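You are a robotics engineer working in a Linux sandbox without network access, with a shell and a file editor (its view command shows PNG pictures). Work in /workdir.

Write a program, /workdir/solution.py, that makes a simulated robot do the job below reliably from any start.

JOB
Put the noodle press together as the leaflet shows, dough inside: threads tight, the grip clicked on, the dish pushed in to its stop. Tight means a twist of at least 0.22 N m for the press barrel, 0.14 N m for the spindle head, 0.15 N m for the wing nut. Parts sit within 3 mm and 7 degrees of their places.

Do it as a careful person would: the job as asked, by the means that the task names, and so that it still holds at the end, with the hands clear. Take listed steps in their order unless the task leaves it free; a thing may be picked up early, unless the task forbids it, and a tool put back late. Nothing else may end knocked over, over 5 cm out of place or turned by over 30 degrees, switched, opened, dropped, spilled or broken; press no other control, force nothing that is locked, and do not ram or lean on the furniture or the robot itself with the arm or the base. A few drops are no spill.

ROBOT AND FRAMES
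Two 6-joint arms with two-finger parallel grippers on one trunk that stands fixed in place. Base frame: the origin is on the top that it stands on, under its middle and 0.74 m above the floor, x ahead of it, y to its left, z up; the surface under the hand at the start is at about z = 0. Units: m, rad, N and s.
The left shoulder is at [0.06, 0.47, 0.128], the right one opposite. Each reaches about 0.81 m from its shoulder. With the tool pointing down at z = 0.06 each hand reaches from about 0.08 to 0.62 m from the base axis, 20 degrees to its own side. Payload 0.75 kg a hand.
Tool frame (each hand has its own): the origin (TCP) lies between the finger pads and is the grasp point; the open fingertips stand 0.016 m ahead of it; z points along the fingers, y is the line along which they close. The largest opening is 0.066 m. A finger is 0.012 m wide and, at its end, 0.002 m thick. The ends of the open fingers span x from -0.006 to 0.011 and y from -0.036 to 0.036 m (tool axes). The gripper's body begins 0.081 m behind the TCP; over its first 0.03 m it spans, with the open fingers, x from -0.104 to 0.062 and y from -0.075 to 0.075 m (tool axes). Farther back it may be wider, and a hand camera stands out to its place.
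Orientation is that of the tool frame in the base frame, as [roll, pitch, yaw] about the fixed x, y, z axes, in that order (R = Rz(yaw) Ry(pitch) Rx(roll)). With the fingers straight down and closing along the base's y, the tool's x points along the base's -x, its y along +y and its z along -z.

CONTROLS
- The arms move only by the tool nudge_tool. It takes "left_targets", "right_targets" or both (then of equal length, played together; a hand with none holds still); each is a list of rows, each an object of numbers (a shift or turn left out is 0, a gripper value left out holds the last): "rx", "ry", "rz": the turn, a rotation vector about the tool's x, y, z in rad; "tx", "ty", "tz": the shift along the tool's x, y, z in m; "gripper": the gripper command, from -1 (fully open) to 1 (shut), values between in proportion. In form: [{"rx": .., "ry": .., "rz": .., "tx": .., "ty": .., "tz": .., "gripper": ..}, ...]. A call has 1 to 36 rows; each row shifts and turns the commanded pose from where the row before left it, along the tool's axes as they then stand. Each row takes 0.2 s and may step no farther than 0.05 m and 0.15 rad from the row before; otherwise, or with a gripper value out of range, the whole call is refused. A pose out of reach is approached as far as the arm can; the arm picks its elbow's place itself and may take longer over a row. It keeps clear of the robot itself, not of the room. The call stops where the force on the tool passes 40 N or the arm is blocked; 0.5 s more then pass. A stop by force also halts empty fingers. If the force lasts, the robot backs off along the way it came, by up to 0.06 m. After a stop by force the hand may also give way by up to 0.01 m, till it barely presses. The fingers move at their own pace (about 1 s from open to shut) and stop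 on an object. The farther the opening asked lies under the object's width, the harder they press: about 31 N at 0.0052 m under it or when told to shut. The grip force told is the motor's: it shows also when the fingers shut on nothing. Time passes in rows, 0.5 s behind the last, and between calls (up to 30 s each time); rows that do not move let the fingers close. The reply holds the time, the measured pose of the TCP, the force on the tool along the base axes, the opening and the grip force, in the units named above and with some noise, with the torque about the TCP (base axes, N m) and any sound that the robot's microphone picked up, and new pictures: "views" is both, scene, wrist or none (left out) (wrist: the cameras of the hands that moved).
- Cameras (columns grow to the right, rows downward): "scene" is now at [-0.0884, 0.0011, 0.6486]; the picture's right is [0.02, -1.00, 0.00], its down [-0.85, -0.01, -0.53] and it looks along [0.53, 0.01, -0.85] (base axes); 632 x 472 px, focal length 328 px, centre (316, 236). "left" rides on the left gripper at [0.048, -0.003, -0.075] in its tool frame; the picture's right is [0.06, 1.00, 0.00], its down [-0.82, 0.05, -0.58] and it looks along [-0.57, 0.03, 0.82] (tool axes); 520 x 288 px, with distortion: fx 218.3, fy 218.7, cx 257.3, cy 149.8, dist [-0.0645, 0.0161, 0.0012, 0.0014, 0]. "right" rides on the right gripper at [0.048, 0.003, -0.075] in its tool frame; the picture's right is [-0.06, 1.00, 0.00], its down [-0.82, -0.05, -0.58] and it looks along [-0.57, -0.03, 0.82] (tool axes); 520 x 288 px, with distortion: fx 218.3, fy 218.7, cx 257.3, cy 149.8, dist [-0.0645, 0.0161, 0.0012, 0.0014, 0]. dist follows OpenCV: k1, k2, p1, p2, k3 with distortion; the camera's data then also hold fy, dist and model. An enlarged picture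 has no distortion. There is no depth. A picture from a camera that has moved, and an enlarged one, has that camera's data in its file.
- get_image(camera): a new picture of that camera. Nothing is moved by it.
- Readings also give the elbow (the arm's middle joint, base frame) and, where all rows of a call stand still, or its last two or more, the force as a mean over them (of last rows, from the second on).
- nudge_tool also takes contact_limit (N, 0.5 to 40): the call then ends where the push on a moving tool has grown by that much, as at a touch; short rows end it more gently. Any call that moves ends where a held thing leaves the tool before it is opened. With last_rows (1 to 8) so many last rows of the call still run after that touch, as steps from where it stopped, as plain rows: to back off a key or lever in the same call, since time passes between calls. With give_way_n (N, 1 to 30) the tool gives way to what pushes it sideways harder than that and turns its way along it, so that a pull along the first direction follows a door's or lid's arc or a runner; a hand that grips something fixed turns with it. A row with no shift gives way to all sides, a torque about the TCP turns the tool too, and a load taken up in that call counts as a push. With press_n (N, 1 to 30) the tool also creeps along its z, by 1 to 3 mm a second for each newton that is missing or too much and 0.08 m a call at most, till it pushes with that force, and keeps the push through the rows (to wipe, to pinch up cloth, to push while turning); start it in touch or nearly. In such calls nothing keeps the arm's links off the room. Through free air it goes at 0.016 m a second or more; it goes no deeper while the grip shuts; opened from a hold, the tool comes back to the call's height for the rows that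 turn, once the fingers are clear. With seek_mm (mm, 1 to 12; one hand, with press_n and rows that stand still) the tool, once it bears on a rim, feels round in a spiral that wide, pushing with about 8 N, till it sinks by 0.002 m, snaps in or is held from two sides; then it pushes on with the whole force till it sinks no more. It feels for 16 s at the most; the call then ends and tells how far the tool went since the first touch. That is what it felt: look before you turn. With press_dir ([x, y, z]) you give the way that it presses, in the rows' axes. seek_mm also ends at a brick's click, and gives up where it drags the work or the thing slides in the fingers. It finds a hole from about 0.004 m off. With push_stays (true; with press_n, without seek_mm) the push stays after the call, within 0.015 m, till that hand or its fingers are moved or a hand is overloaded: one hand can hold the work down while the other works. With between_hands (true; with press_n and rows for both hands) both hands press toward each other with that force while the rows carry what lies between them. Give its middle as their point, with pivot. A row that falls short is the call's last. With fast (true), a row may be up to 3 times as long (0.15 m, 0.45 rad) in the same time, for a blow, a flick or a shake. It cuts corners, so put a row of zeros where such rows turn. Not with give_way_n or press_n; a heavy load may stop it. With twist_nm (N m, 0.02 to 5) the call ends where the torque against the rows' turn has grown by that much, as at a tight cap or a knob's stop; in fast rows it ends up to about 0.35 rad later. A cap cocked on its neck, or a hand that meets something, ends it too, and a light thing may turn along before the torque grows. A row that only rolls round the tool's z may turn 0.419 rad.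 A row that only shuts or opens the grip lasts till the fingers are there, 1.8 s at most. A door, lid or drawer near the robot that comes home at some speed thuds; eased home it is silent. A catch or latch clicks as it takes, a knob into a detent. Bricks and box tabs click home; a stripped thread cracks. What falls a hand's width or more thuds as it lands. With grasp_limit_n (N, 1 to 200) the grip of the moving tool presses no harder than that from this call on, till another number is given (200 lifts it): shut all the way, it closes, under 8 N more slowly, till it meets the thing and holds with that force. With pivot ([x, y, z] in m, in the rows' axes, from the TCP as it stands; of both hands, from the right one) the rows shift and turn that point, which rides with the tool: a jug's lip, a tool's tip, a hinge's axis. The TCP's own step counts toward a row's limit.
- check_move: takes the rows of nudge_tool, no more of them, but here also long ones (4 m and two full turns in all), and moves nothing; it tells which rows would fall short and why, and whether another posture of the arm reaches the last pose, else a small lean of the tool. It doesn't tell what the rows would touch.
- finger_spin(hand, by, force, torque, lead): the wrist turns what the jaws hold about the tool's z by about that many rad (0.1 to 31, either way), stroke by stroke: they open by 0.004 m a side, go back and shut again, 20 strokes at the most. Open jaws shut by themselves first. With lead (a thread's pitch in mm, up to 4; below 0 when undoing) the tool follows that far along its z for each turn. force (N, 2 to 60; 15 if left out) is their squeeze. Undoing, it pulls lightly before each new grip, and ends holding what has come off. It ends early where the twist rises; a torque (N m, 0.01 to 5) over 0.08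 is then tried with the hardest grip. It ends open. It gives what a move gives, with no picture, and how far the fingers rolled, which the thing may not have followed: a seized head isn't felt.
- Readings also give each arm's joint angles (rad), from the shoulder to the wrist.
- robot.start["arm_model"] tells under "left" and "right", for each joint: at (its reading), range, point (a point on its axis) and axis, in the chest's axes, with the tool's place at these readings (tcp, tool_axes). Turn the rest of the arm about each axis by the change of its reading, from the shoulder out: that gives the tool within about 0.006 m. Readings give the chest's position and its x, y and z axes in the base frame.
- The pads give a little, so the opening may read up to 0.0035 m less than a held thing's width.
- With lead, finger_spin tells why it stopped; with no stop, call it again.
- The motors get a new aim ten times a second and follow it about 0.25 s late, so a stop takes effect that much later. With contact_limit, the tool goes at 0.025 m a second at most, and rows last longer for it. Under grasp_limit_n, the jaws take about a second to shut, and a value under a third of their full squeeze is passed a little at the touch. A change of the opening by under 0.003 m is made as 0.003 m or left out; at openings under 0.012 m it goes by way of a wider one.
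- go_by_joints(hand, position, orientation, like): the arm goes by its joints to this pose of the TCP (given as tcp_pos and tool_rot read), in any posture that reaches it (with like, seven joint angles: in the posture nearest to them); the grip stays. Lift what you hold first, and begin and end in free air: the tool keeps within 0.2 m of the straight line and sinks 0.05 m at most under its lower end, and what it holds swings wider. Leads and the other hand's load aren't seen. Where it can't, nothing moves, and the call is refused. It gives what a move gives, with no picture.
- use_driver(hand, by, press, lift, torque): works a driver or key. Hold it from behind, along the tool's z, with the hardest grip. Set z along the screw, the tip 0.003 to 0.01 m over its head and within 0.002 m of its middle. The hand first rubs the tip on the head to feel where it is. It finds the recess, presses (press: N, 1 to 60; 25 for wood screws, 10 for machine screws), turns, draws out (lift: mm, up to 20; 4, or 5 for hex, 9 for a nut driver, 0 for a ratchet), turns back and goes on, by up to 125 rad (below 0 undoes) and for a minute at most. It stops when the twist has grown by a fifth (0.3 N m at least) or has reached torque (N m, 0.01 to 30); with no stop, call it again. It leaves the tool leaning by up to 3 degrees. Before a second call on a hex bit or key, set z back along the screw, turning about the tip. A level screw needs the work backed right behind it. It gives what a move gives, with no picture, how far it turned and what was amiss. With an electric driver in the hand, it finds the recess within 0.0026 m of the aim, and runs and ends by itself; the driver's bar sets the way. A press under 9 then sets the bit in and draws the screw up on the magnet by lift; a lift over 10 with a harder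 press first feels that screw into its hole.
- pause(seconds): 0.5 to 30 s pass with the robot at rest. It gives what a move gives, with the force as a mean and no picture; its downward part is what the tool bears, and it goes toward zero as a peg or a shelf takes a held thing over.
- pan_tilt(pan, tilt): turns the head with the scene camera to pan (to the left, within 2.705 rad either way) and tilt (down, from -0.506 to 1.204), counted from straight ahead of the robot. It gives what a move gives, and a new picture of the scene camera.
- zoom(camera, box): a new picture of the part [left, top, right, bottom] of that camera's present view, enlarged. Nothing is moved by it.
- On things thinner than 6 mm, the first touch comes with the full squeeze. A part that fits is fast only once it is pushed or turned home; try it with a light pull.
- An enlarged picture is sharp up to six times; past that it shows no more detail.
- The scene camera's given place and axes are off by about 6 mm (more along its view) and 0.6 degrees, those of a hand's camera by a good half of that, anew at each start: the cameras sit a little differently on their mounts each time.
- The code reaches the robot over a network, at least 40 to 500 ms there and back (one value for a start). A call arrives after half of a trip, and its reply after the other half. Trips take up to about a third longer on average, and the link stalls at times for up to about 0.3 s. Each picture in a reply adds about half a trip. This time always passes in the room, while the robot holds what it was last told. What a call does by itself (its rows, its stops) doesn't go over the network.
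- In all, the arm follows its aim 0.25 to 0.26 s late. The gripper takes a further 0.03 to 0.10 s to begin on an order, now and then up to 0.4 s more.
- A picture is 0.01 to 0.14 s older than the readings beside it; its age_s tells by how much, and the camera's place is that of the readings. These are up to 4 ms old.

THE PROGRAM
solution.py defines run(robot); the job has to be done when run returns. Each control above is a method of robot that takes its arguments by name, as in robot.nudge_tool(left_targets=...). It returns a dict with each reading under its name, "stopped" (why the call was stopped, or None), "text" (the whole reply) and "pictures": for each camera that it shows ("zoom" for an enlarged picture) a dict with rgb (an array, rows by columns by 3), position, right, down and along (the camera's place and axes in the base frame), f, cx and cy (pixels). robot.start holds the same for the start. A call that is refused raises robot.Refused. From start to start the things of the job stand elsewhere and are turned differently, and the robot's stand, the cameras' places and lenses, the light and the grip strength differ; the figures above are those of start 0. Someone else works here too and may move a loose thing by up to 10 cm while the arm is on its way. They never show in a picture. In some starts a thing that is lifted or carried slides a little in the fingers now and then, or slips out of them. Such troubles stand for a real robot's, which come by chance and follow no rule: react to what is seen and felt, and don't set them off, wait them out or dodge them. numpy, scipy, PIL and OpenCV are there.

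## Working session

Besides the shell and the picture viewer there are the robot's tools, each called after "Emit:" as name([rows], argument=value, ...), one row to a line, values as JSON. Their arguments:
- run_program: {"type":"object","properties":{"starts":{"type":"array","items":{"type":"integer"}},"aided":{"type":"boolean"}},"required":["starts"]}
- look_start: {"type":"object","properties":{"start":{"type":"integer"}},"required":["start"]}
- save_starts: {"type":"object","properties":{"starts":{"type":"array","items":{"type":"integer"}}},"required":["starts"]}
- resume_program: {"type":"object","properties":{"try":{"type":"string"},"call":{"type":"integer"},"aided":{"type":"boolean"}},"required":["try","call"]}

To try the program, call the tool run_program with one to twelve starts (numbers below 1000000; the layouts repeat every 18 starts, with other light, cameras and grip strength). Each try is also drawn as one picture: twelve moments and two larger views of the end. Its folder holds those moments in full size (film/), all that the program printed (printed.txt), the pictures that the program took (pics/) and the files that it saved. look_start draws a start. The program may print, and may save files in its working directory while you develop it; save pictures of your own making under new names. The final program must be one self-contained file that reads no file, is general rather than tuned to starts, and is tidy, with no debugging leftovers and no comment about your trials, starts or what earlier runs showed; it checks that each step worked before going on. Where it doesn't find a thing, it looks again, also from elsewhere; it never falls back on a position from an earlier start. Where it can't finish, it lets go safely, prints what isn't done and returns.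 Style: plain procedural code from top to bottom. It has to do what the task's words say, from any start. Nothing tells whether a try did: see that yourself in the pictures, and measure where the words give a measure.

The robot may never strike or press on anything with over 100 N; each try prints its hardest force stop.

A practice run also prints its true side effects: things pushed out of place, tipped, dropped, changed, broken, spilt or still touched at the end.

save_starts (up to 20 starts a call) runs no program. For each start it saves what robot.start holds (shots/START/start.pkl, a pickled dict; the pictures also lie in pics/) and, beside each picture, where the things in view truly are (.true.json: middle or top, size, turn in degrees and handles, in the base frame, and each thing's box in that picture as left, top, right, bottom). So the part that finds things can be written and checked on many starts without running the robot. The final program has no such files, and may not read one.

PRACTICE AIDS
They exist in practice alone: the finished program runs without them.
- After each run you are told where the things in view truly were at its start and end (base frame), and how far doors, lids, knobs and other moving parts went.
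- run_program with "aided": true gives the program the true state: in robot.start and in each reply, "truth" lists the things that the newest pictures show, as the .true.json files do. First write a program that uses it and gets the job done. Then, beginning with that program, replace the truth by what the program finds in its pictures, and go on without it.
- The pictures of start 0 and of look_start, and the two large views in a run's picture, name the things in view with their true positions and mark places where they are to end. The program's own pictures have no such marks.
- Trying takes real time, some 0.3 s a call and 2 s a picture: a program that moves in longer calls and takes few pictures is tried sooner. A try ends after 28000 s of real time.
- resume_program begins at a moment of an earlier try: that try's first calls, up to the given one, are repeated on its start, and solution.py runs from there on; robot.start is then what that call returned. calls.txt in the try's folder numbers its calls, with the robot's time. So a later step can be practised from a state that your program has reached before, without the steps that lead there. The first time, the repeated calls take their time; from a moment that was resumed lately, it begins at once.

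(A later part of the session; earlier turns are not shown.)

```bash
cd /workdir && ls && wc -l src/*.py && cat dev/dry.py && ls runs | tail -12
```

```text
data
dev
old
pics
runs
shots
solution.py
src
start0
    85 src/a_head.py
   109 src/b_shape.py
    44 src/c_arm.py
   184 src/d_fit.py
   242 src/e_belief.py
   202 src/f_find.py
   240 src/g_move.py
   328 src/h_hold.py
   580 src/i_steps.py
   150 src/j_run.py
  2164 total
# dry run of the planner with perfect execution
exec(open('/workdir/dev/world.py').read())
import traceback
V=len(sys.argv)>2 and sys.argv[2]=='v'
out=[]
def drive(hand,postures,pace=1.0,touching=False,**o):
    arms[hand]['joints']=arms[hand]['aim']=postures[-1]
def dough_shows_inside(): return True
def press_down(*a): return {'text':'snap'}
def set_jaws(hand,width,force=200): arms[hand]['width']=width
_pinch=pinch
def pinch(name,grasp,width,force):
    arms[grasp['hand']]['width']=arms[grasp['hand']]['held']=grasp['width']; believe(name,pose_of(name),grasp['hand'],1,1)
def look(*a): return dict.fromkeys(things,1)
def review():
    for h in SIDE: park(h)
def find_square(hand): believe('head',pose_of('head')@about_z(RANDOM.uniform(0,1.57)),'barrel',.3,.3)
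def call(c,**k): return {'text':'click','stopped':None}
def screw(name):
    g=turning_grasp(name,SIDE); out.append('[%s %.2f]'%(g['hand'][0].upper(),ease_of(g['hand'],way_to(g['tool'])))); approach(name,g); believe(name,seat_of(name,SEATS[name][4]),SEATS[name][0],1,1)
def release_on(name,drop=0):
    let_go(name,SEATS[name][0],1,1,0.035); F=pose_of(name); y=yaw_of(F)-yaw_of(pose_of(SEATS[name][0]))
    believe(name,seat_of(name,SEATS[name][4 if name not in (*THREADS,'grip') else 3],y),SEATS[name][0],1,1); return True
def log(*a): pass
_take=take
def take(name,g):
    out.append('%s:%s%+.0f(%.1f)'%(name,g['hand'][0].upper(),g['tilt']/DEG,g['cost'])); _take(name,g)
_sd=set_down
def set_down(name,F):
    out.append('>(%.0f,%.0f%s)'%(*F[:2,3]/0.01,'' if F[2,2]>0.9 else ' LYING')); _sd(name,F)
_ds=drag_stand
def drag_stand(goal):
    y=yaw_of(pose_of('stand')); sq=board_gap(swept(goal)); _ds(goal); out.append('>(%.0f,%.0f %+.0f gap%.0f)'%(*goal[:2,3]/MM,wrap(yaw_of(goal)-y)/DEG,sq/MM)); ims.append(topmap(330,link['reserved']))
ims=[]; labels=[]
for s in eval(sys.argv[1]):
    world(s); out.clear(); t=time.process_time(); n0=len(ims); slow=[]
    for h in SIDE: arms[h]['joints']=joints_for(h,pose(DOWN,[0.25,0.5*SIDE[h],0.28]))
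    for title,step in STEPS.items():
        t1=time.process_time()
        try: review(); step is calibrate or place_stand(); step()
        except Setback as e: out.append('!!! %s: %s'%(title,e)); break
        if time.process_time()-t1>6: slow.append('%s %.0fs'%(title,time.process_time()-t1))
    if len(ims)==n0: ims.append(topmap(330))
    labels+=[str(s)]*(len(ims)-n0)
    print(s,' '.join(out).replace(' >','>'),'| %.0fs'%(time.process_time()-t),slow,flush=True)
grid(ims,'/tmp/dry%s.png'%eval(sys.argv[1])[0],3,1,labels=labels)
035_start2
035_start3
035_start4
035_start5
036_start6
036_start7
036_start8
036_start9
037_start6
037_start7
037_start8
037_start9
```

```bash
cd /workdir && cat src/a_head.py src/b_shape.py src/c_arm.py
```

```text
"""Assembles the noodle press with two arms, guided by 3D models fitted to the pictures."""
import functools

import cv2
import numpy as np
from scipy.spatial import ConvexHull
from scipy.spatial.transform import Rotation

cv2.setNumThreads(1)
MM = 0.001
DEG = np.pi / 180
UP = np.array([0.0, 0.0, 1.0])
RANDOM = np.random.default_rng(0)


# ---------------------------------------------------------------- poses

def turn(vector):
    return cv2.Rodrigues(np.asarray(vector, float))[0]


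def turn_of(matrix):
    return Rotation.from_matrix(matrix[:3, :3]).as_rotvec()


def pose(matrix=np.eye(3), place=(0, 0, 0)):
    out = np.zeros((4, 4))
    out[:3, :3], out[:3, 3], out[3, 3] = matrix[:3, :3], place, 1
    return out


def shift(x=0.0, y=0.0, z=0.0):
    return pose(place=(x, y, z))


def about_x(angle):
    return pose(turn([angle, 0, 0]))


def about_y(angle):
    return pose(turn([0, angle, 0]))


def about_z(angle):
    return pose(turn([0, 0, angle]))


def nudged(twist):
    """The pose for a small shift and turn, given as six numbers."""
    return pose(turn(twist[3:]), twist[:3])


def inverse(frame):
    return pose(frame[:3, :3].T, -frame[:3, :3].T @ frame[:3, 3])


def carry(frame, points):
    return np.asarray(points, float) @ frame[:3, :3].T + frame[:3, 3]


def unit(vector):
    return vector / (np.linalg.norm(vector, axis=-1, keepdims=True) + 1e-12)


def angle_between(a, b):
    return float(np.arccos(np.clip(unit(a) @ unit(b), -1, 1)))


def aligning(a, b):
    """The smallest turn that takes direction a to direction b."""
    return pose(turn(unit(np.cross(a, b)) * angle_between(a, b)))


def yaw_of(frame):
    return float(np.arctan2(frame[1, 0], frame[0, 0]))


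def wrap(angle, period=2 * np.pi):
    return (angle + period / 2) % period - period / 2


def gap(a, b):
    """Distance and angle between two poses."""
    return float(np.linalg.norm(a[:3, 3] - b[:3, 3])), float(np.linalg.norm(turn_of(inverse(a) @ b)))


# ---------------------------------------------------------------- shapes, in mm

def circle(radius, z, x=0.0, y=0.0):
    angles = np.linspace(0, 2 * np.pi, 40 if radius > 14 else 20, endpoint=False)
    radius = radius * (1.002 if radius > 14 else 1.008)
    return np.c_[x + radius * np.cos(angles), y + radius * np.sin(angles), np.full(len(angles), z)]


def lathe(*profile, x=0.0):
    return np.vstack([circle(radius, z, x) for radius, z in profile])


def box(x0, x1, y0, y1, z0, z1):
    return np.array([(x, y, z) for x in (x0, x1) for y in (y0, y1) for z in (z0, z1)], float)


def rounded(corners, z):
    """Outline round four corners (x, y, radius), counterclockwise from the +x +y one."""
    return np.array([(x + r * np.cos(a), y + r * np.sin(a), z) for k, (x, y, r) in enumerate(corners)
                     for a in (k + np.linspace(0, 1, 6)) * np.pi / 2])


def oblong(half_x, half_y, radius, z):
    x, y = half_x - radius, half_y - radius
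    return rounded([(x, y, radius), (-x, y, radius), (-x, -y, radius), (x, -y, radius)], z)


def square(half, z):
    return np.array([(half, half, z), (-half, half, z), (-half, -half, z), (half, -half, z)])


def model(solids, marks=()):
    """Edges and convex hulls of (material, points) solids; marks are (outline, facing) on flat faces."""
    edges, hulls = [], []
    for index, (material, points) in enumerate(solids):
        points = points * MM
        hull = ConvexHull(points)
        normals = hull.equations[:, :3]
        for face, neighbours in enumerate(hull.neighbors):
            for corner, other in enumerate(neighbours):
                bend = normals[face] @ normals[other]
                if other > face and bend < 0.9999:
                    a, b = np.delete(hull.simplices[face], corner)
                    edges.append([*points[a], *points[b], *normals[face], *normals[other], bend < 0.6, index])
        middle = (points.min(0) + points.max(0)) / 2
        hulls.append({"planes": np.unique(hull.equations.round(6), axis=0), "middle": middle, "points": points,
                      "radius": np.linalg.norm(points - middle, axis=1).max(), "material": material})
    for points, facing in marks:
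        for a, b in zip(points * MM, np.roll(points, 1, 0) * MM):
            edges.append([*a, *b, 0, 0, facing, 0, 0, facing, True, -1])
    points = np.vstack([hull["points"] for hull in hulls])
    middle = (points.min(0) + points.max(0)) / 2
    return {"edges": np.array(edges), "hulls": hulls, "points": points, "middle": middle,
            "radius": np.linalg.norm(points - middle, axis=1).max()}


def finger_section(x0, x1, y0, y1, z, side):
    return np.array([(x, side * y, z) for x in (x0, x1) for y in (y0, y1)])


def finger(side):
    """A finger with its pad at y = 0; only the outline of its tip is used for fitting."""
    tip, neck = finger_section(-2.2, 7.5, 0.1, 1.3, 16, side), finger_section(-10.7, 14.2, 2.1, 14.2, -15, side)
    root = finger_section(-24, 25, 4, 28, -50, side)
    shape = model([("black", np.vstack([tip, neck])), ("black", np.vstack([neck, root]))])
    shape["edges"] = shape["edges"][shape["edges"][:, [2, 5]].max(1) > 0]
    return shape


CRANK_PLAN = [(60, 1.2, 8), (-6, 5.8, 5.8), (-6, -5.8, 5.8), (60, -1.2, 8)]
WING = [(6.9, 1.9), (13.2, 4.2), (19.9, 14.1), (18.9, 21), (11, 20.9), (5.3, 11.9)]
SHAPES = {
    "stand": model([("teal", box(-55.8, 100.4, -65.6, 65.6, 0, 8.5)), ("teal", box(-32, 32, -49.9, 49.9, 35.7, 44.7)),
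                    ("teal", box(-32, 32, 40.2, 49.9, 8.5, 35.7)), ("teal", box(-32, 32, -49.9, -40.2, 8.5, 35.7)),
                    ("teal", box(-45.4, -39.4, -39.7, 39.7, 8.5, 18.1)), ("grey", lathe((24.5, 44.7), (24.5, 56)))],
                   [(circle(20.1, 56), 1)]),
    "beige": model([("beige", np.vstack([oblong(115, 140, 6, z) for z in (0, 8)]))]),
    "blue": model([("blue", np.vstack([oblong(115, 140, 6, z) for z in (0, 8)])),
                   ("wood", box(-87.5, -52.5, 45.9, 54, 8, 16)), ("wood", box(-87.5, -52.5, 80.9, 88.8, 8, 16))]),
    "leaflet": model([("grey", np.array([(x + back, y, z) for x, z in ((0, 4), (150, 264)) for y in (-210, 210)
                                         for back in (0, 1)]))]),
    "dish": model([("grey", np.vstack([oblong(60.9, 29.5, 7.7, 0), oblong(65.2, 34.2, 12, 5.7),
                                       oblong(68.2, 37.2, 15, 20)]))], [(oblong(65.4, 34.4, 12.2, 20), 1)]),
    "head": model([("brass", lathe((28.9, 6.1), (28.9, 22.4), (26.2, 24.3))), ("red", lathe((20.5, 0), (20.5, 5.2))),
                   ("brass", lathe((11, 24.3), (11, 29.5))), ("grey", lathe((5.7, 29.5), (5.7, 51.2))),
                   ("grey", lathe((11, 51.2), (11, 54.4))), ("grey", lathe((5, 54.4), (5, 66.5))),
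                   ("grey", lathe((2.95, 66.5), (2.95, 80.6), (2, 82)))], [(circle(26.3, 6.1), -1)]),
    "dough": model([("grey", lathe((18.7, 0), (20.3, 2.1), (20.3, 35.9), (18.7, 38)))]),
    "barrel": model([("grey", lathe((28.9, 0), (28.9, 21.4))), ("grey", lathe((25.1, 21.4), (25.1, 74), (24.7, 75)))],
                    [(circle(21.5, 75), 1), (circle(26.4, 0), -1)]),
    "die": model([("brass", lathe((24.1, 3.7), (24.1, 10))), ("brass", lathe((19, 0), (19, 3.7)))]),
    "crank": model([("teal", np.vstack([rounded(CRANK_PLAN, z) for z in (0, 14.6)])),
                    ("grey", lathe((3.8, 14.6), (3.8, 32.5), (2.8, 34), x=57.2))],
                   [(square(4.4, 14.6), 1), (square(4.4, 0), -1)]),
    "grip": model([("wood", lathe((10.5, 0), (10.5, 21))),
                   ("wood", lathe((10.5, 21), (11.9, 26.1), (10.9, 31.1), (6.5, 34)))], [(circle(5.3, 0), -1)]),
    "nut": model([("brass", lathe((8.4, 0), (8.4, 13)))]
                 + [("brass", np.array([(side * x, y, z) for x, z in WING for y in (-1.6, 1.6)])) for side in (1, -1)],
                 [(circle(3.2, 13), 1), (circle(4.2, 0), -1)]),
}
SQUARE = model([("grey", box(-4, 4, -4, 4, 54.4, 66.6))])
FINGERS = {side: finger(side) for side in (1, -1)}


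@functools.cache
def squashed_dough(width):
    """The dough as fingers at this opening (mm) flatten it along its y."""
    return model([("grey", SHAPES["dough"]["points"] / MM * [1, np.clip((width + 0.6) / 40.6, 0.7, 1), 1])])

# ---------------------------------------------------------------- the arms' geometry

SIDE = {"left": 1, "right": -1}
DOWN = about_y(np.pi)
UPPER_ARM, CRANKED, FOREARM, HAND = 0.3059, 0.1974, 0.3, 0.2
JOINT_RANGE = np.array([[-3.05, 3.05], [-1.81, 1.22], [0.03, 3.1], [-3.05, 3.05], [-1.83, 2.19], [-3.05, 3.05]])


def shoulder(hand):
    return np.array([0.06, 0.47 * SIDE[hand], 0.128])


def links_of(hand, joints):
    """The frames of the six joints, each turning about its z, and of the tool."""
    way, flat = -SIDE[hand], about_x(-np.pi / 2)
    waist = shift(*shoulder(hand)) @ about_z(way * joints[0])
    upper = waist @ about_y(joints[1] + CRANKED)
    elbow = upper @ shift(z=UPPER_ARM) @ about_y(joints[2] - CRANKED)
    forearm = elbow @ shift(z=FOREARM) @ about_z(way * joints[3])
    wrist = forearm @ about_y(joints[4])
    spin = wrist @ about_z(way * joints[5])
    flip = DOWN if way < 0 else np.eye(4)
    return [waist @ flip, upper @ flat, elbow @ flat, forearm @ flip, wrist @ flat, spin @ flip, spin @ shift(z=HAND)]


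def forward(hand, joints):
    return links_of(hand, joints)[-1]


def backward(hand, tool):
    """Joint angles for a tool pose, with the wrist bent down; None where it is too far."""
    way = -SIDE[hand]
    x, y, z = tool[:3, 3] - HAND * tool[:3, 2] - shoulder(hand)
    span = np.sqrt(x * x + y * y + z * z)
    if not 0.05 < span < UPPER_ARM + FOREARM:
        return None
    inner = np.arccos((UPPER_ARM ** 2 + span ** 2 - FOREARM ** 2) / (2 * UPPER_ARM * span))
    elbow = np.arccos((span ** 2 - UPPER_ARM ** 2 - FOREARM ** 2) / (2 * UPPER_ARM * FOREARM))
    heading, lift = np.arctan2(y, x), np.arctan2(np.hypot(x, y), z) - inner
    m = (about_z(heading) @ about_y(lift + elbow))[:3, :3].T @ tool[:3, :3]
    return np.array([way * heading, lift - CRANKED, elbow + CRANKED, way * np.arctan2(m[1, 2], m[0, 2]),
                     np.arccos(np.clip(m[2, 2], -1, 1)), way * np.arctan2(m[2, 1], -m[2, 0])])
```

```bash
cd /workdir && cat src/d_fit.py src/e_belief.py
```

```text
# ---------------------------------------------------------------- fitting models to pictures

def make_view(picture):
    axes = np.c_[picture["right"], picture["down"], picture["along"]]
    frame = pose(Rotation.from_matrix(axes).as_matrix(), picture["position"])
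    tones = cv2.GaussianBlur(np.sqrt(picture["rgb"].astype(np.float32) + 6), (0, 0), 0.8)
    tones = np.dstack([tones.mean(2), tones[..., 0] - tones[..., 1], tones[..., 2] - tones[..., 1]])
    return {"pose": frame, "f": picture["f"], "centre": np.array([picture["cx"], picture["cy"]]) - 0.5,
            "rgb": picture["rgb"], "tones": tones, "size": np.array(tones.shape[1::-1]), "responses": {}}


def project(view, points):
    local = carry(inverse(view["pose"]), points)
    return view["centre"] + view["f"] * local[..., :2] / np.maximum(local[..., 2:], 1e-3)


def on_plane(view, pixels, z):
    pixels = np.asarray(pixels, float)
    rays = np.concatenate([(pixels - view["centre"]) / view["f"], np.ones_like(pixels[..., :1])], -1)
    rays = rays @ view["pose"][:3, :3].T
    return view["pose"][:3, 3] + rays * (z - view["pose"][2, 3]) / np.minimum(rays[..., 2:], -1e-3)


def middle_of(body):
    return carry(body["pose"], body["model"]["middle"])


def hidden(eye, points, body, own=None):
    """Which points the body hides from the eye; own tells the hull that each point lies on."""
    back = inverse(body["pose"])
    eye, points = carry(back, eye), carry(back, points)
    rays = points - eye
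    lengths = np.linalg.norm(rays, axis=1)
    out = np.zeros(len(points), bool)

    def passing(ball):
        reach = np.clip(rays @ (ball["middle"] - eye) / lengths ** 2, 0, 1)
        return np.linalg.norm(eye + rays * reach[:, None] - ball["middle"], axis=1) < ball["radius"]

    if not passing(body["model"]).any():
        return out
    for index, hull in enumerate(body["model"]["hulls"]):
        near = np.flatnonzero(passing(hull) & ~out & (own != index))
        if len(near):
            normals, offsets = hull["planes"][:, :3], hull["planes"][:, 3] + body.get("skin", 0.15 * MM)
            rate = rays[near] @ normals.T
            cross = -(normals @ eye + offsets) / np.where(np.abs(rate) < 1e-12, 1e-12, rate)
            enter = np.where(rate < 0, cross, 0).max(1)
            leave = np.where(rate >= 0, cross, 1).min(1)
            out[near] = enter < np.minimum(leave, 1)
    return out


def outline(view, body, others=(), spacing=5.0):
    """Points on the body's visible edges, with their pixels and the edges' normals in the picture."""
    edges = body["model"]["edges"]
    eye = carry(inverse(body["pose"]), view["pose"][:3, 3])
    sight = eye - edges[:, :3]
    first, second = (sight * edges[:, 6:9]).sum(1) > 0, (sight * edges[:, 9:12]).sum(1) > 0
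    edges = edges[(first != second) | (first & (edges[:, 12] > 0))]
    start, run = edges[:, :3], edges[:, 3:6] - edges[:, :3]
    sight = start + run / 2 - eye
    lengths = view["f"] * np.linalg.norm(np.cross(run, sight), axis=1) / (sight ** 2).sum(1)
    ends = np.cumsum(np.minimum(lengths, 2000))
    along = np.arange(spacing / 2, ends[-1:].sum(), spacing)
    index = np.searchsorted(ends, along)
    share = 1 - (ends[index] - along) / np.minimum(lengths[index], 2000)
    points = carry(body["pose"], start[index] + run[index] * share[:, None])
    pixels = project(view, points)
    keep = np.flatnonzero(((pixels > 3) & (pixels < view["size"] - 4)).all(1))
    keep = keep[~hidden(view["pose"][:3, 3], points[keep], body, edges[index[keep], 13])]
    for other in others:
        if other is not body and len(keep):
            keep = keep[~hidden(view["pose"][:3, 3], points[keep], other)]
    points, pixels, index = points[keep], pixels[keep], index[keep]
    tangents = unit(project(view, points + 1e-4 * unit(run[index]) @ body["pose"][:3, :3].T) - pixels)
    return points, pixels, tangents[:, ::-1] * [1, -1]


def edges_across(view, pixels, normals, reach):
    """The strongest few edges on each normal: their offsets in pixels and strengths from 0 to 1."""
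    steps = np.arange(-reach - 4, reach + 5, dtype=np.float32)
    lines = pixels[:, None] + steps[None, :, None] * normals[:, None]
    tangents = (normals[:, ::-1] * [1, -1])[:, None]
    profile = sum(cv2.remap(view["tones"], (lines + side * tangents).astype(np.float32), None, cv2.INTER_LINEAR,
                            borderMode=cv2.BORDER_REPLICATE) for side in (-2, 0, 2)) / 3
    slope = np.linalg.norm(profile[:, 2:] - profile[:, :-2], axis=2)
    left, mid, right = slope[:, 2:-4], slope[:, 3:-3], slope[:, 4:-2]
    sharp = mid - 0.7 * np.minimum(slope[:, :-6], slope[:, 6:])
    strength = np.where((mid >= left) & (mid > right), sharp ** 2 / (sharp ** 2 + 0.35 ** 2), 0)
    offsets = steps[4:-4] + (left - right) / np.minimum(2 * (left - 2 * mid + right), -1e-6)
    best = np.argsort(-strength, axis=1)[:, :4]
    return np.take_along_axis(offsets, best, 1), np.take_along_axis(strength, best, 1)


def agreement(view, body, others=()):
    """The share of the body's visible edges that the picture shows, and their length in pixels."""
    _, pixels, normals = outline(view, body, others, 4.0)
    if len(pixels) < 6:
        return 0.0, 0.0
    offsets, strengths = edges_across(view, pixels, normals, 3)
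    return float((strengths * np.exp(-0.5 * (offsets / 1.2) ** 2)).max(1).mean()), len(pixels) * 4.0


def displaced(bodies, twists):
    """Copies of the bodies, each shifted and turned about its middle by its six numbers (base axes)."""
    return [{**body, "pose": shift(*middle_of(body)) @ nudged(twist) @ shift(*-middle_of(body)) @ body["pose"]}
            for body, twist in zip(bodies, twists.reshape(-1, 6))]


def edge_points(view, bodies, others, spacing):
    """The bodies' edge pixels, their normals, and how the pixels move with the bodies' twists."""
    pixels, normals, motions = [], [], []
    for index, body in enumerate(bodies):
        points, where, across = outline(view, body, [*bodies, *others], spacing)
        local = carry(inverse(view["pose"]), points)
        slopes = view["pose"][:3, :2].T - (local[:, :2] / local[:, 2:])[..., None] * view["pose"][:3, 2]
        slopes = slopes * view["f"] / local[:, 2, None, None]
        motion = np.zeros((len(points), 2, 6 * len(bodies)))
        motion[..., 6 * index:6 * index + 6] = np.dstack([slopes, np.cross((points - middle_of(body))[:, None], slopes)])
        pixels.append(where), normals.append(across), motions.append(motion)
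    return np.vstack(pixels), np.vstack(normals), np.vstack(motions)


def responses(view, cell):
    """For eight directions, how well an edge of that direction suits each cell of the picture."""
    if cell not in view["responses"]:
        tones = cv2.resize(view["tones"], None, fx=1 / cell, fy=1 / cell, interpolation=cv2.INTER_AREA)
        dx, dy = cv2.Sobel(tones, -1, 1, 0) / 4, cv2.Sobel(tones, -1, 0, 1) / 4
        xx, xy, yy = (dx * dx).sum(2), (dx * dy).sum(2), (dy * dy).sum(2)
        maps = [np.maximum((xx - yy) * np.cos(a) + 2 * xy * np.sin(a), 0) ** 2 / (xx + yy + 1e-6) / (xx + yy + 0.25)
                for a in np.arange(8) * np.pi / 4]
        maps = np.array([cv2.GaussianBlur(cv2.dilate(m.astype(np.float32), np.ones((3, 3))), (0, 0), 0.9) for m in maps])
        view["responses"][cell] = np.pad(maps - 0.5 * maps.mean(0), ((0, 0), (1, 1), (1, 1)))
    return view["responses"][cell]


def guesses(view, bodies, prior, others=(), count=2400):
    """Twists drawn from the prior that lay the bodies' edges best on the picture's: (score, twists), best first."""
    pixels, normals, motions = edge_points(view, bodies, others, 6.0)
    keep = RANDOM.permutation(len(pixels))[:140]
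    root = np.linalg.cholesky(prior)
    pixels, normals, modes = pixels[keep], normals[keep], motions[keep] @ root
    sway = np.sqrt((modes ** 2).sum() / max(2 * len(keep), 1))
    if sway < 2.5:
        return [(0.0, np.zeros(len(prior)))]
    cell = 1 if sway < 7 else 2 if sway < 25 else 3
    maps = responses(view, cell)
    directions = np.round(np.arctan2(normals[:, 1], normals[:, 0]) / np.pi * 8).astype(int) % 8
    draws = np.vstack([np.zeros(len(prior)), 1.2 * RANDOM.standard_normal((count, len(prior)))])
    for scatter in (0.3, 0.15, 0):
        moved = (modes.reshape(-1, len(prior)) @ draws.T).reshape(len(pixels), 2, -1)
        cells = ((pixels[..., None] + moved + 0.5) / cell + 1).astype(int)
        scores = maps[directions[:, None], cells[:, 1].clip(0, maps.shape[1] - 1),
                      cells[:, 0].clip(0, maps.shape[2] - 1)].mean(0)
        best = []
        for index in np.argsort(-scores)[:60]:
            if len(best) < 4 and all(np.abs(moved[..., index] - moved[..., k]).mean() > 2 * cell for k in best):
                best.append(index)
        if scatter:
            around = np.repeat(draws[best], count // 8, 0)
            draws = np.vstack([draws[best], around + scatter * RANDOM.standard_normal(around.shape)])
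    return [(float(scores[index]), root @ draws[index]) for index in best]


def fit(view, bodies, prior, twists, others=(), reaches=(8, 5, 3)):
    """From a guess on, finds the twists that lay the bodies' edges on the picture's, and their covariance."""
    root = np.linalg.cholesky(prior)
    moved, system = np.linalg.solve(root, twists), np.eye(len(prior))
    for reach in reaches:
        pixels, normals, motions = edge_points(view, displaced(bodies, root @ moved), others, 5.0)
        if len(pixels) < 6:
            break
        rows, step = (normals[..., None] * motions).sum(1) @ root, np.zeros(len(prior))
        offsets, strengths = edges_across(view, pixels, normals, reach)
        for width in np.geomspace(0.6 * reach, max(0.2 * reach, 0.7), 6):
            weights = strengths * np.exp(-0.5 * ((offsets - (rows @ step)[:, None]) / width) ** 2)
            total = weights.sum(1) + 1e-9
            trust = total / (total + 0.3) / (width ** 2 + 1.5)
            system = (rows.T * trust) @ rows + np.eye(len(prior))
            step = np.linalg.solve(system, rows.T @ (trust * (weights * offsets).sum(1) / total) - moved)
        moved = moved + step
    return root @ moved, root @ np.linalg.solve(system, root.T)


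# ---------------------------------------------------------------- what the robot believes
# One Kalman filter holds the errors of the three cameras and two arms, and the poses of all things.
# An arm's errors: joint offsets (6), base shift (3), a slack that changes with posture (6), camera mount (6).

SLOTS = {"scene": slice(0, 6), "left": slice(6, 27), "right": slice(27, 48),
         **{name: slice(48 + 6 * k, 54 + 6 * k) for k, name in enumerate(SHAPES)}}
SIZE = 48 + 6 * len(SHAPES)
errors, cov = np.zeros(SIZE), np.zeros((SIZE, SIZE))
link, arms, lenses, things = {}, {"left": {}, "right": {}}, {}, {}


class Setback(Exception):
    """A step did not go as planned; the robot looks again and starts it anew."""


def spread(shifts, turns):
    return np.r_[np.broadcast_to(shifts, 3) * MM, np.broadcast_to(turns, 3) * DEG]


def tool_of(reply, hand):
    return pose(Rotation.from_euler("xyz", reply[hand + "_tool_rot"]).as_matrix(), reply[hand + "_tcp_pos"])


def note_posture(hand, tool):
    joints = backward(hand, tool)
    joints = arms[hand]["joints"] if joints is None else joints
    change = np.linalg.norm(joints - arms[hand]["joints"])
    arms[hand]["joints"] = joints
    if change > 0.002:
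        keep, slack = np.exp(-0.02 - change), np.arange(SIZE)[SLOTS[hand]][9:15]
        errors[slack] *= keep
        cov[slack] *= keep
        cov[:, slack] *= keep
        cov[slack, slack] += (1 - keep ** 2) * spread(0.9, 0.25) ** 2


def call(control, **arguments):
    """Uses a control of the robot and takes note of the readings."""
    try:
        reply = getattr(link["robot"], control)(**arguments)
    except link["robot"].Refused as refusal:
        raise Setback(f"{control} was refused: {refusal}") from None
    for hand in SIDE:
        if hand + "_tcp_pos" in reply:
            note_posture(hand, tool_of(reply, hand))
            arms[hand]["width"] = reply[hand + "_width"]
    return reply


def begin(robot):
    link.update(robot=robot, reserved=np.zeros((0, 2)), turned=0.0, clicked=False)
    for camera, picture in robot.start["pictures"].items():
        view = make_view(picture)
        lenses[camera] = {key: view[key] for key in ("pose", "f", "centre", "size")}
    for hand in SIDE:
        tool = tool_of(robot.start, hand)
        arms[hand].update(joints=backward(hand, tool), aim=backward(hand, tool), width=robot.start[hand + "_width"],
                          mount=inverse(tool) @ lenses[hand]["pose"])
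    arm = np.r_[np.array([1, 0.5, 0.6, 2.8, 2.8, 2.8]) * DEG, np.array([9, 6, 3]) * MM,
                spread(0.9, 0.25), spread([2.5, 2, 4], 0.4)]
    cov[:48, :48] = np.diag(np.r_[spread([5, 5, 8], 0.6), arm, arm] ** 2)


def twist_slopes(frame):
    """Turns a twist in the frame's axes into one about the base's origin."""
    axes = frame[:3, :3]
    return np.block([[axes, np.cross(frame[:3, 3], axes.T).T], [np.zeros((3, 3)), axes]])


def frame_of(name):
    """The true pose of a tool or a thing, and the twist that each error adds to it."""
    if name in SIDE:
        own, slopes = errors[SLOTS[name]], np.zeros((6, SIZE))
        links = [shift(*own[6:9]) @ frame for frame in links_of(name, arms[name]["joints"] + own[:6])]
        tool = links[6] @ nudged(own[9:15])
        axes = [np.r_[np.cross(frame[:3, 3], frame[:3, 2]), frame[:3, 2]] for frame in links[:6]]
        slopes[:, SLOTS[name]] = np.c_[np.transpose(axes), np.eye(6, 3), twist_slopes(tool), np.zeros((6, 6))]
        return tool, slopes
    parent, slopes = frame_of(things[name]["on"]) if things[name]["on"] else (np.eye(4), np.zeros((6, SIZE)))
    frame = parent @ things[name]["local"]
    slopes[:, SLOTS[name]] = twist_slopes(pose(parent, carry(frame, SHAPES[name]["middle"])))
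    return frame, slopes


def pose_of(name):
    if name in SIDE:
        return frame_of(name)[0]
    on, local = things[name]["on"], things[name]["local"]
    return pose_of(on) @ local if on else local.copy()


def camera_of(camera):
    if camera in SIDE:
        tool, slopes = frame_of(camera)
        frame = tool @ arms[camera]["mount"]
    else:
        frame, slopes = lenses[camera]["pose"], np.zeros((6, SIZE))
    mount = slice(SLOTS[camera].stop - 6, SLOTS[camera].stop)
    frame = frame @ nudged(errors[mount])
    slopes[:, mount] = twist_slopes(frame)
    return frame, slopes


def believe(name, frame, on, shifts, turns):
    """Takes the thing to be at this pose, riding on a hand, another thing or None, within mm and degrees."""
    things[name] = {"on": on, "local": inverse(pose_of(on)) @ frame if on else frame}
    cov[SLOTS[name]], cov[:, SLOTS[name]] = 0, 0
    doubt(name, shifts, turns)


def doubt(name, shifts, turns):
    cov[SLOTS[name], SLOTS[name]] += np.diag(spread(shifts, turns) ** 2)


def supposing(poses, question, *arguments):
    """The answer to the question if the things had these poses; a pose of None takes the thing away."""
    present = dict(things)
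    for name, frame in poses.items():
        things[name] = {"on": None, "local": frame}
        if frame is None:
            del things[name]
    try:
        return question(*arguments)
    finally:
        things.clear()
        things.update(present)


def body_of(name):
    (frame, slopes), shape, on = frame_of(name), SHAPES[name], things[name]["on"]
    if name == "dough" and on in SIDE:
        x, y = things[name]["local"][1, :2]
        frame, shape = frame @ about_z(np.arctan2(-x, y)), squashed_dough(round(arms[on]["width"] / MM, 1))
    return {"name": name, "model": shape, "pose": frame, "slopes": slopes}


def fingers_of(hand):
    tool, slopes = frame_of(hand)
    return [{"name": "finger", "model": FINGERS[side], "pose": tool @ shift(y=side * arms[hand]["width"] / 2),
             "slopes": slopes} for side in FINGERS]


def carrier_of(name):
    """The hand that carries the thing, or None."""
    on = things[name]["on"]
    return carrier_of(on) if on in things else on


def snapshot(camera, points=None):
    """A picture enlarged to the points, or of the whole view."""
    lens = {**lenses[camera], "pose": camera_of(camera)[0]}
    middle, share = lens["size"] / 2, 1.0
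    if points is not None:
        pixels = project(lens, points).clip(0, lens["size"])
        middle = (pixels.min(0) + pixels.max(0)) / 2
        share = np.clip(((np.ptp(pixels, axis=0) + 12) / lens["size"]).max(), 1 / 3.2 if camera in SIDE else 1 / 6, 1)
    half = lens["size"] * share / 2
    middle = middle.clip(half, lens["size"] - half)
    window = [int(round(value)) for value in (*(middle - half), *(middle + half))]
    view = make_view(call("zoom", camera=camera, box=window)["pictures"]["zoom"])
    lenses[camera]["pose"] = view["pose"]
    return {**view, "camera": camera, "pose": camera_of(camera)[0]}


def occluders(view):
    return [body_of(name) for name in things] + (fingers_of(view["camera"]) if view["camera"] in SIDE else [])


def expectation(view, bodies):
    """How the bodies' twists before the camera follow the errors, and the covariance of those twists."""
    eye, own = camera_of(view["camera"])
    slopes, noise = [], np.zeros((6 * len(bodies),) * 2)
    for k, body in enumerate(bodies):
        middle, radius = middle_of(body), body["model"]["radius"]
        slopes.append(twist_slopes(shift(*-middle)) @ (body["slopes"] - own))
        ray = middle - eye[:3, 3]
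        blur = (0.3 if body["name"] == "finger" else 0.12) * MM + 0.2 * np.linalg.norm(ray) / view["f"]
        noise[6 * k:6 * k + 3, 6 * k:6 * k + 3] = blur ** 2 * (np.eye(3) + np.outer(ray, ray) / (1.5 * radius) ** 2)
        noise[6 * k + 3:6 * k + 6, 6 * k + 3:6 * k + 6] = (blur / radius) ** 2 * np.eye(3)
    slopes = np.vstack(slopes)
    return slopes, slopes @ cov @ slopes.T + noise


def learn(slopes, prior, twists, posterior):
    gain = np.linalg.solve(prior, slopes @ cov).T
    change = gain @ twists
    cov[:] -= gain @ (prior - posterior) @ gain.T
    cov[:] = (cov + cov.T) / 2
    errors[:48] += change[:48]
    for name, thing in things.items():
        thing["local"] = displaced([{"model": SHAPES[name], "pose": thing["local"]}], change[SLOTS[name]])[0]["pose"]


def observe(view, bodies):
    """Fits the bodies to the picture and learns from those that it shows; returns their agreements by name."""
    view["pose"] = camera_of(view["camera"])[0]
    others = occluders(view)
    bodies = [body for body in bodies if len(outline(view, body, [other for other in others
                                                                   if other["name"] != body["name"]], 8.0)[0]) > 7]
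    if not bodies:
        return {}
    others = [other for other in others if all(other["name"] != body["name"] for body in bodies)]
    slopes, prior = expectation(view, bodies)
    results = []
    for _, guess in guesses(view, bodies, prior, others)[:3]:
        twists, posterior = fit(view, bodies, prior, guess, others)
        moved = displaced(bodies, twists)
        shares, lengths = np.transpose([agreement(view, body, [*moved, *others]) for body in moved])
        merit = shares @ lengths / max(lengths.sum(), 1) - 0.001 * twists @ np.linalg.solve(prior, twists)
        results.append((merit, shares, twists, posterior))
        if merit > 0.72:
            break
    _, shares, twists, posterior = max(results, key=lambda result: result[0])
    shown = shares > 0.45
    if not shown.any():
        return {}
    if not shown.all():
        bodies, rows = [body for body, good in zip(bodies, shown) if good], np.repeat(shown, 6)
        slopes, prior = slopes[rows], prior[np.ix_(rows, rows)]
        twists, posterior = fit(view, bodies, prior, twists[rows], others, (5, 3))
    learn(slopes, prior, twists, posterior)
    return {body["name"]: share for body, share in zip(bodies, shares[shown])}


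def look(camera, points=None):
    """Takes a picture and learns from all that it shows; returns the agreements of the things seen."""
    view, seen = snapshot(camera, points), {}
    if camera in SIDE:
        observe(view, fingers_of(camera))
    for name in things:
        if things[name]["on"] is None:
            doubt(name, [0.1, 0.1, 0], [0, 0, 0.05])
    for carrier in (*SIDE, None):
        seen |= observe(view, [body_of(name) for name in things if carrier_of(name) == carrier and name != "leaflet"])
    return seen


def points_of(name, margin=0.0):
    points = carry(pose_of(name), SHAPES[name]["points"])
    return points + margin * unit(points - points.mean(0))
```

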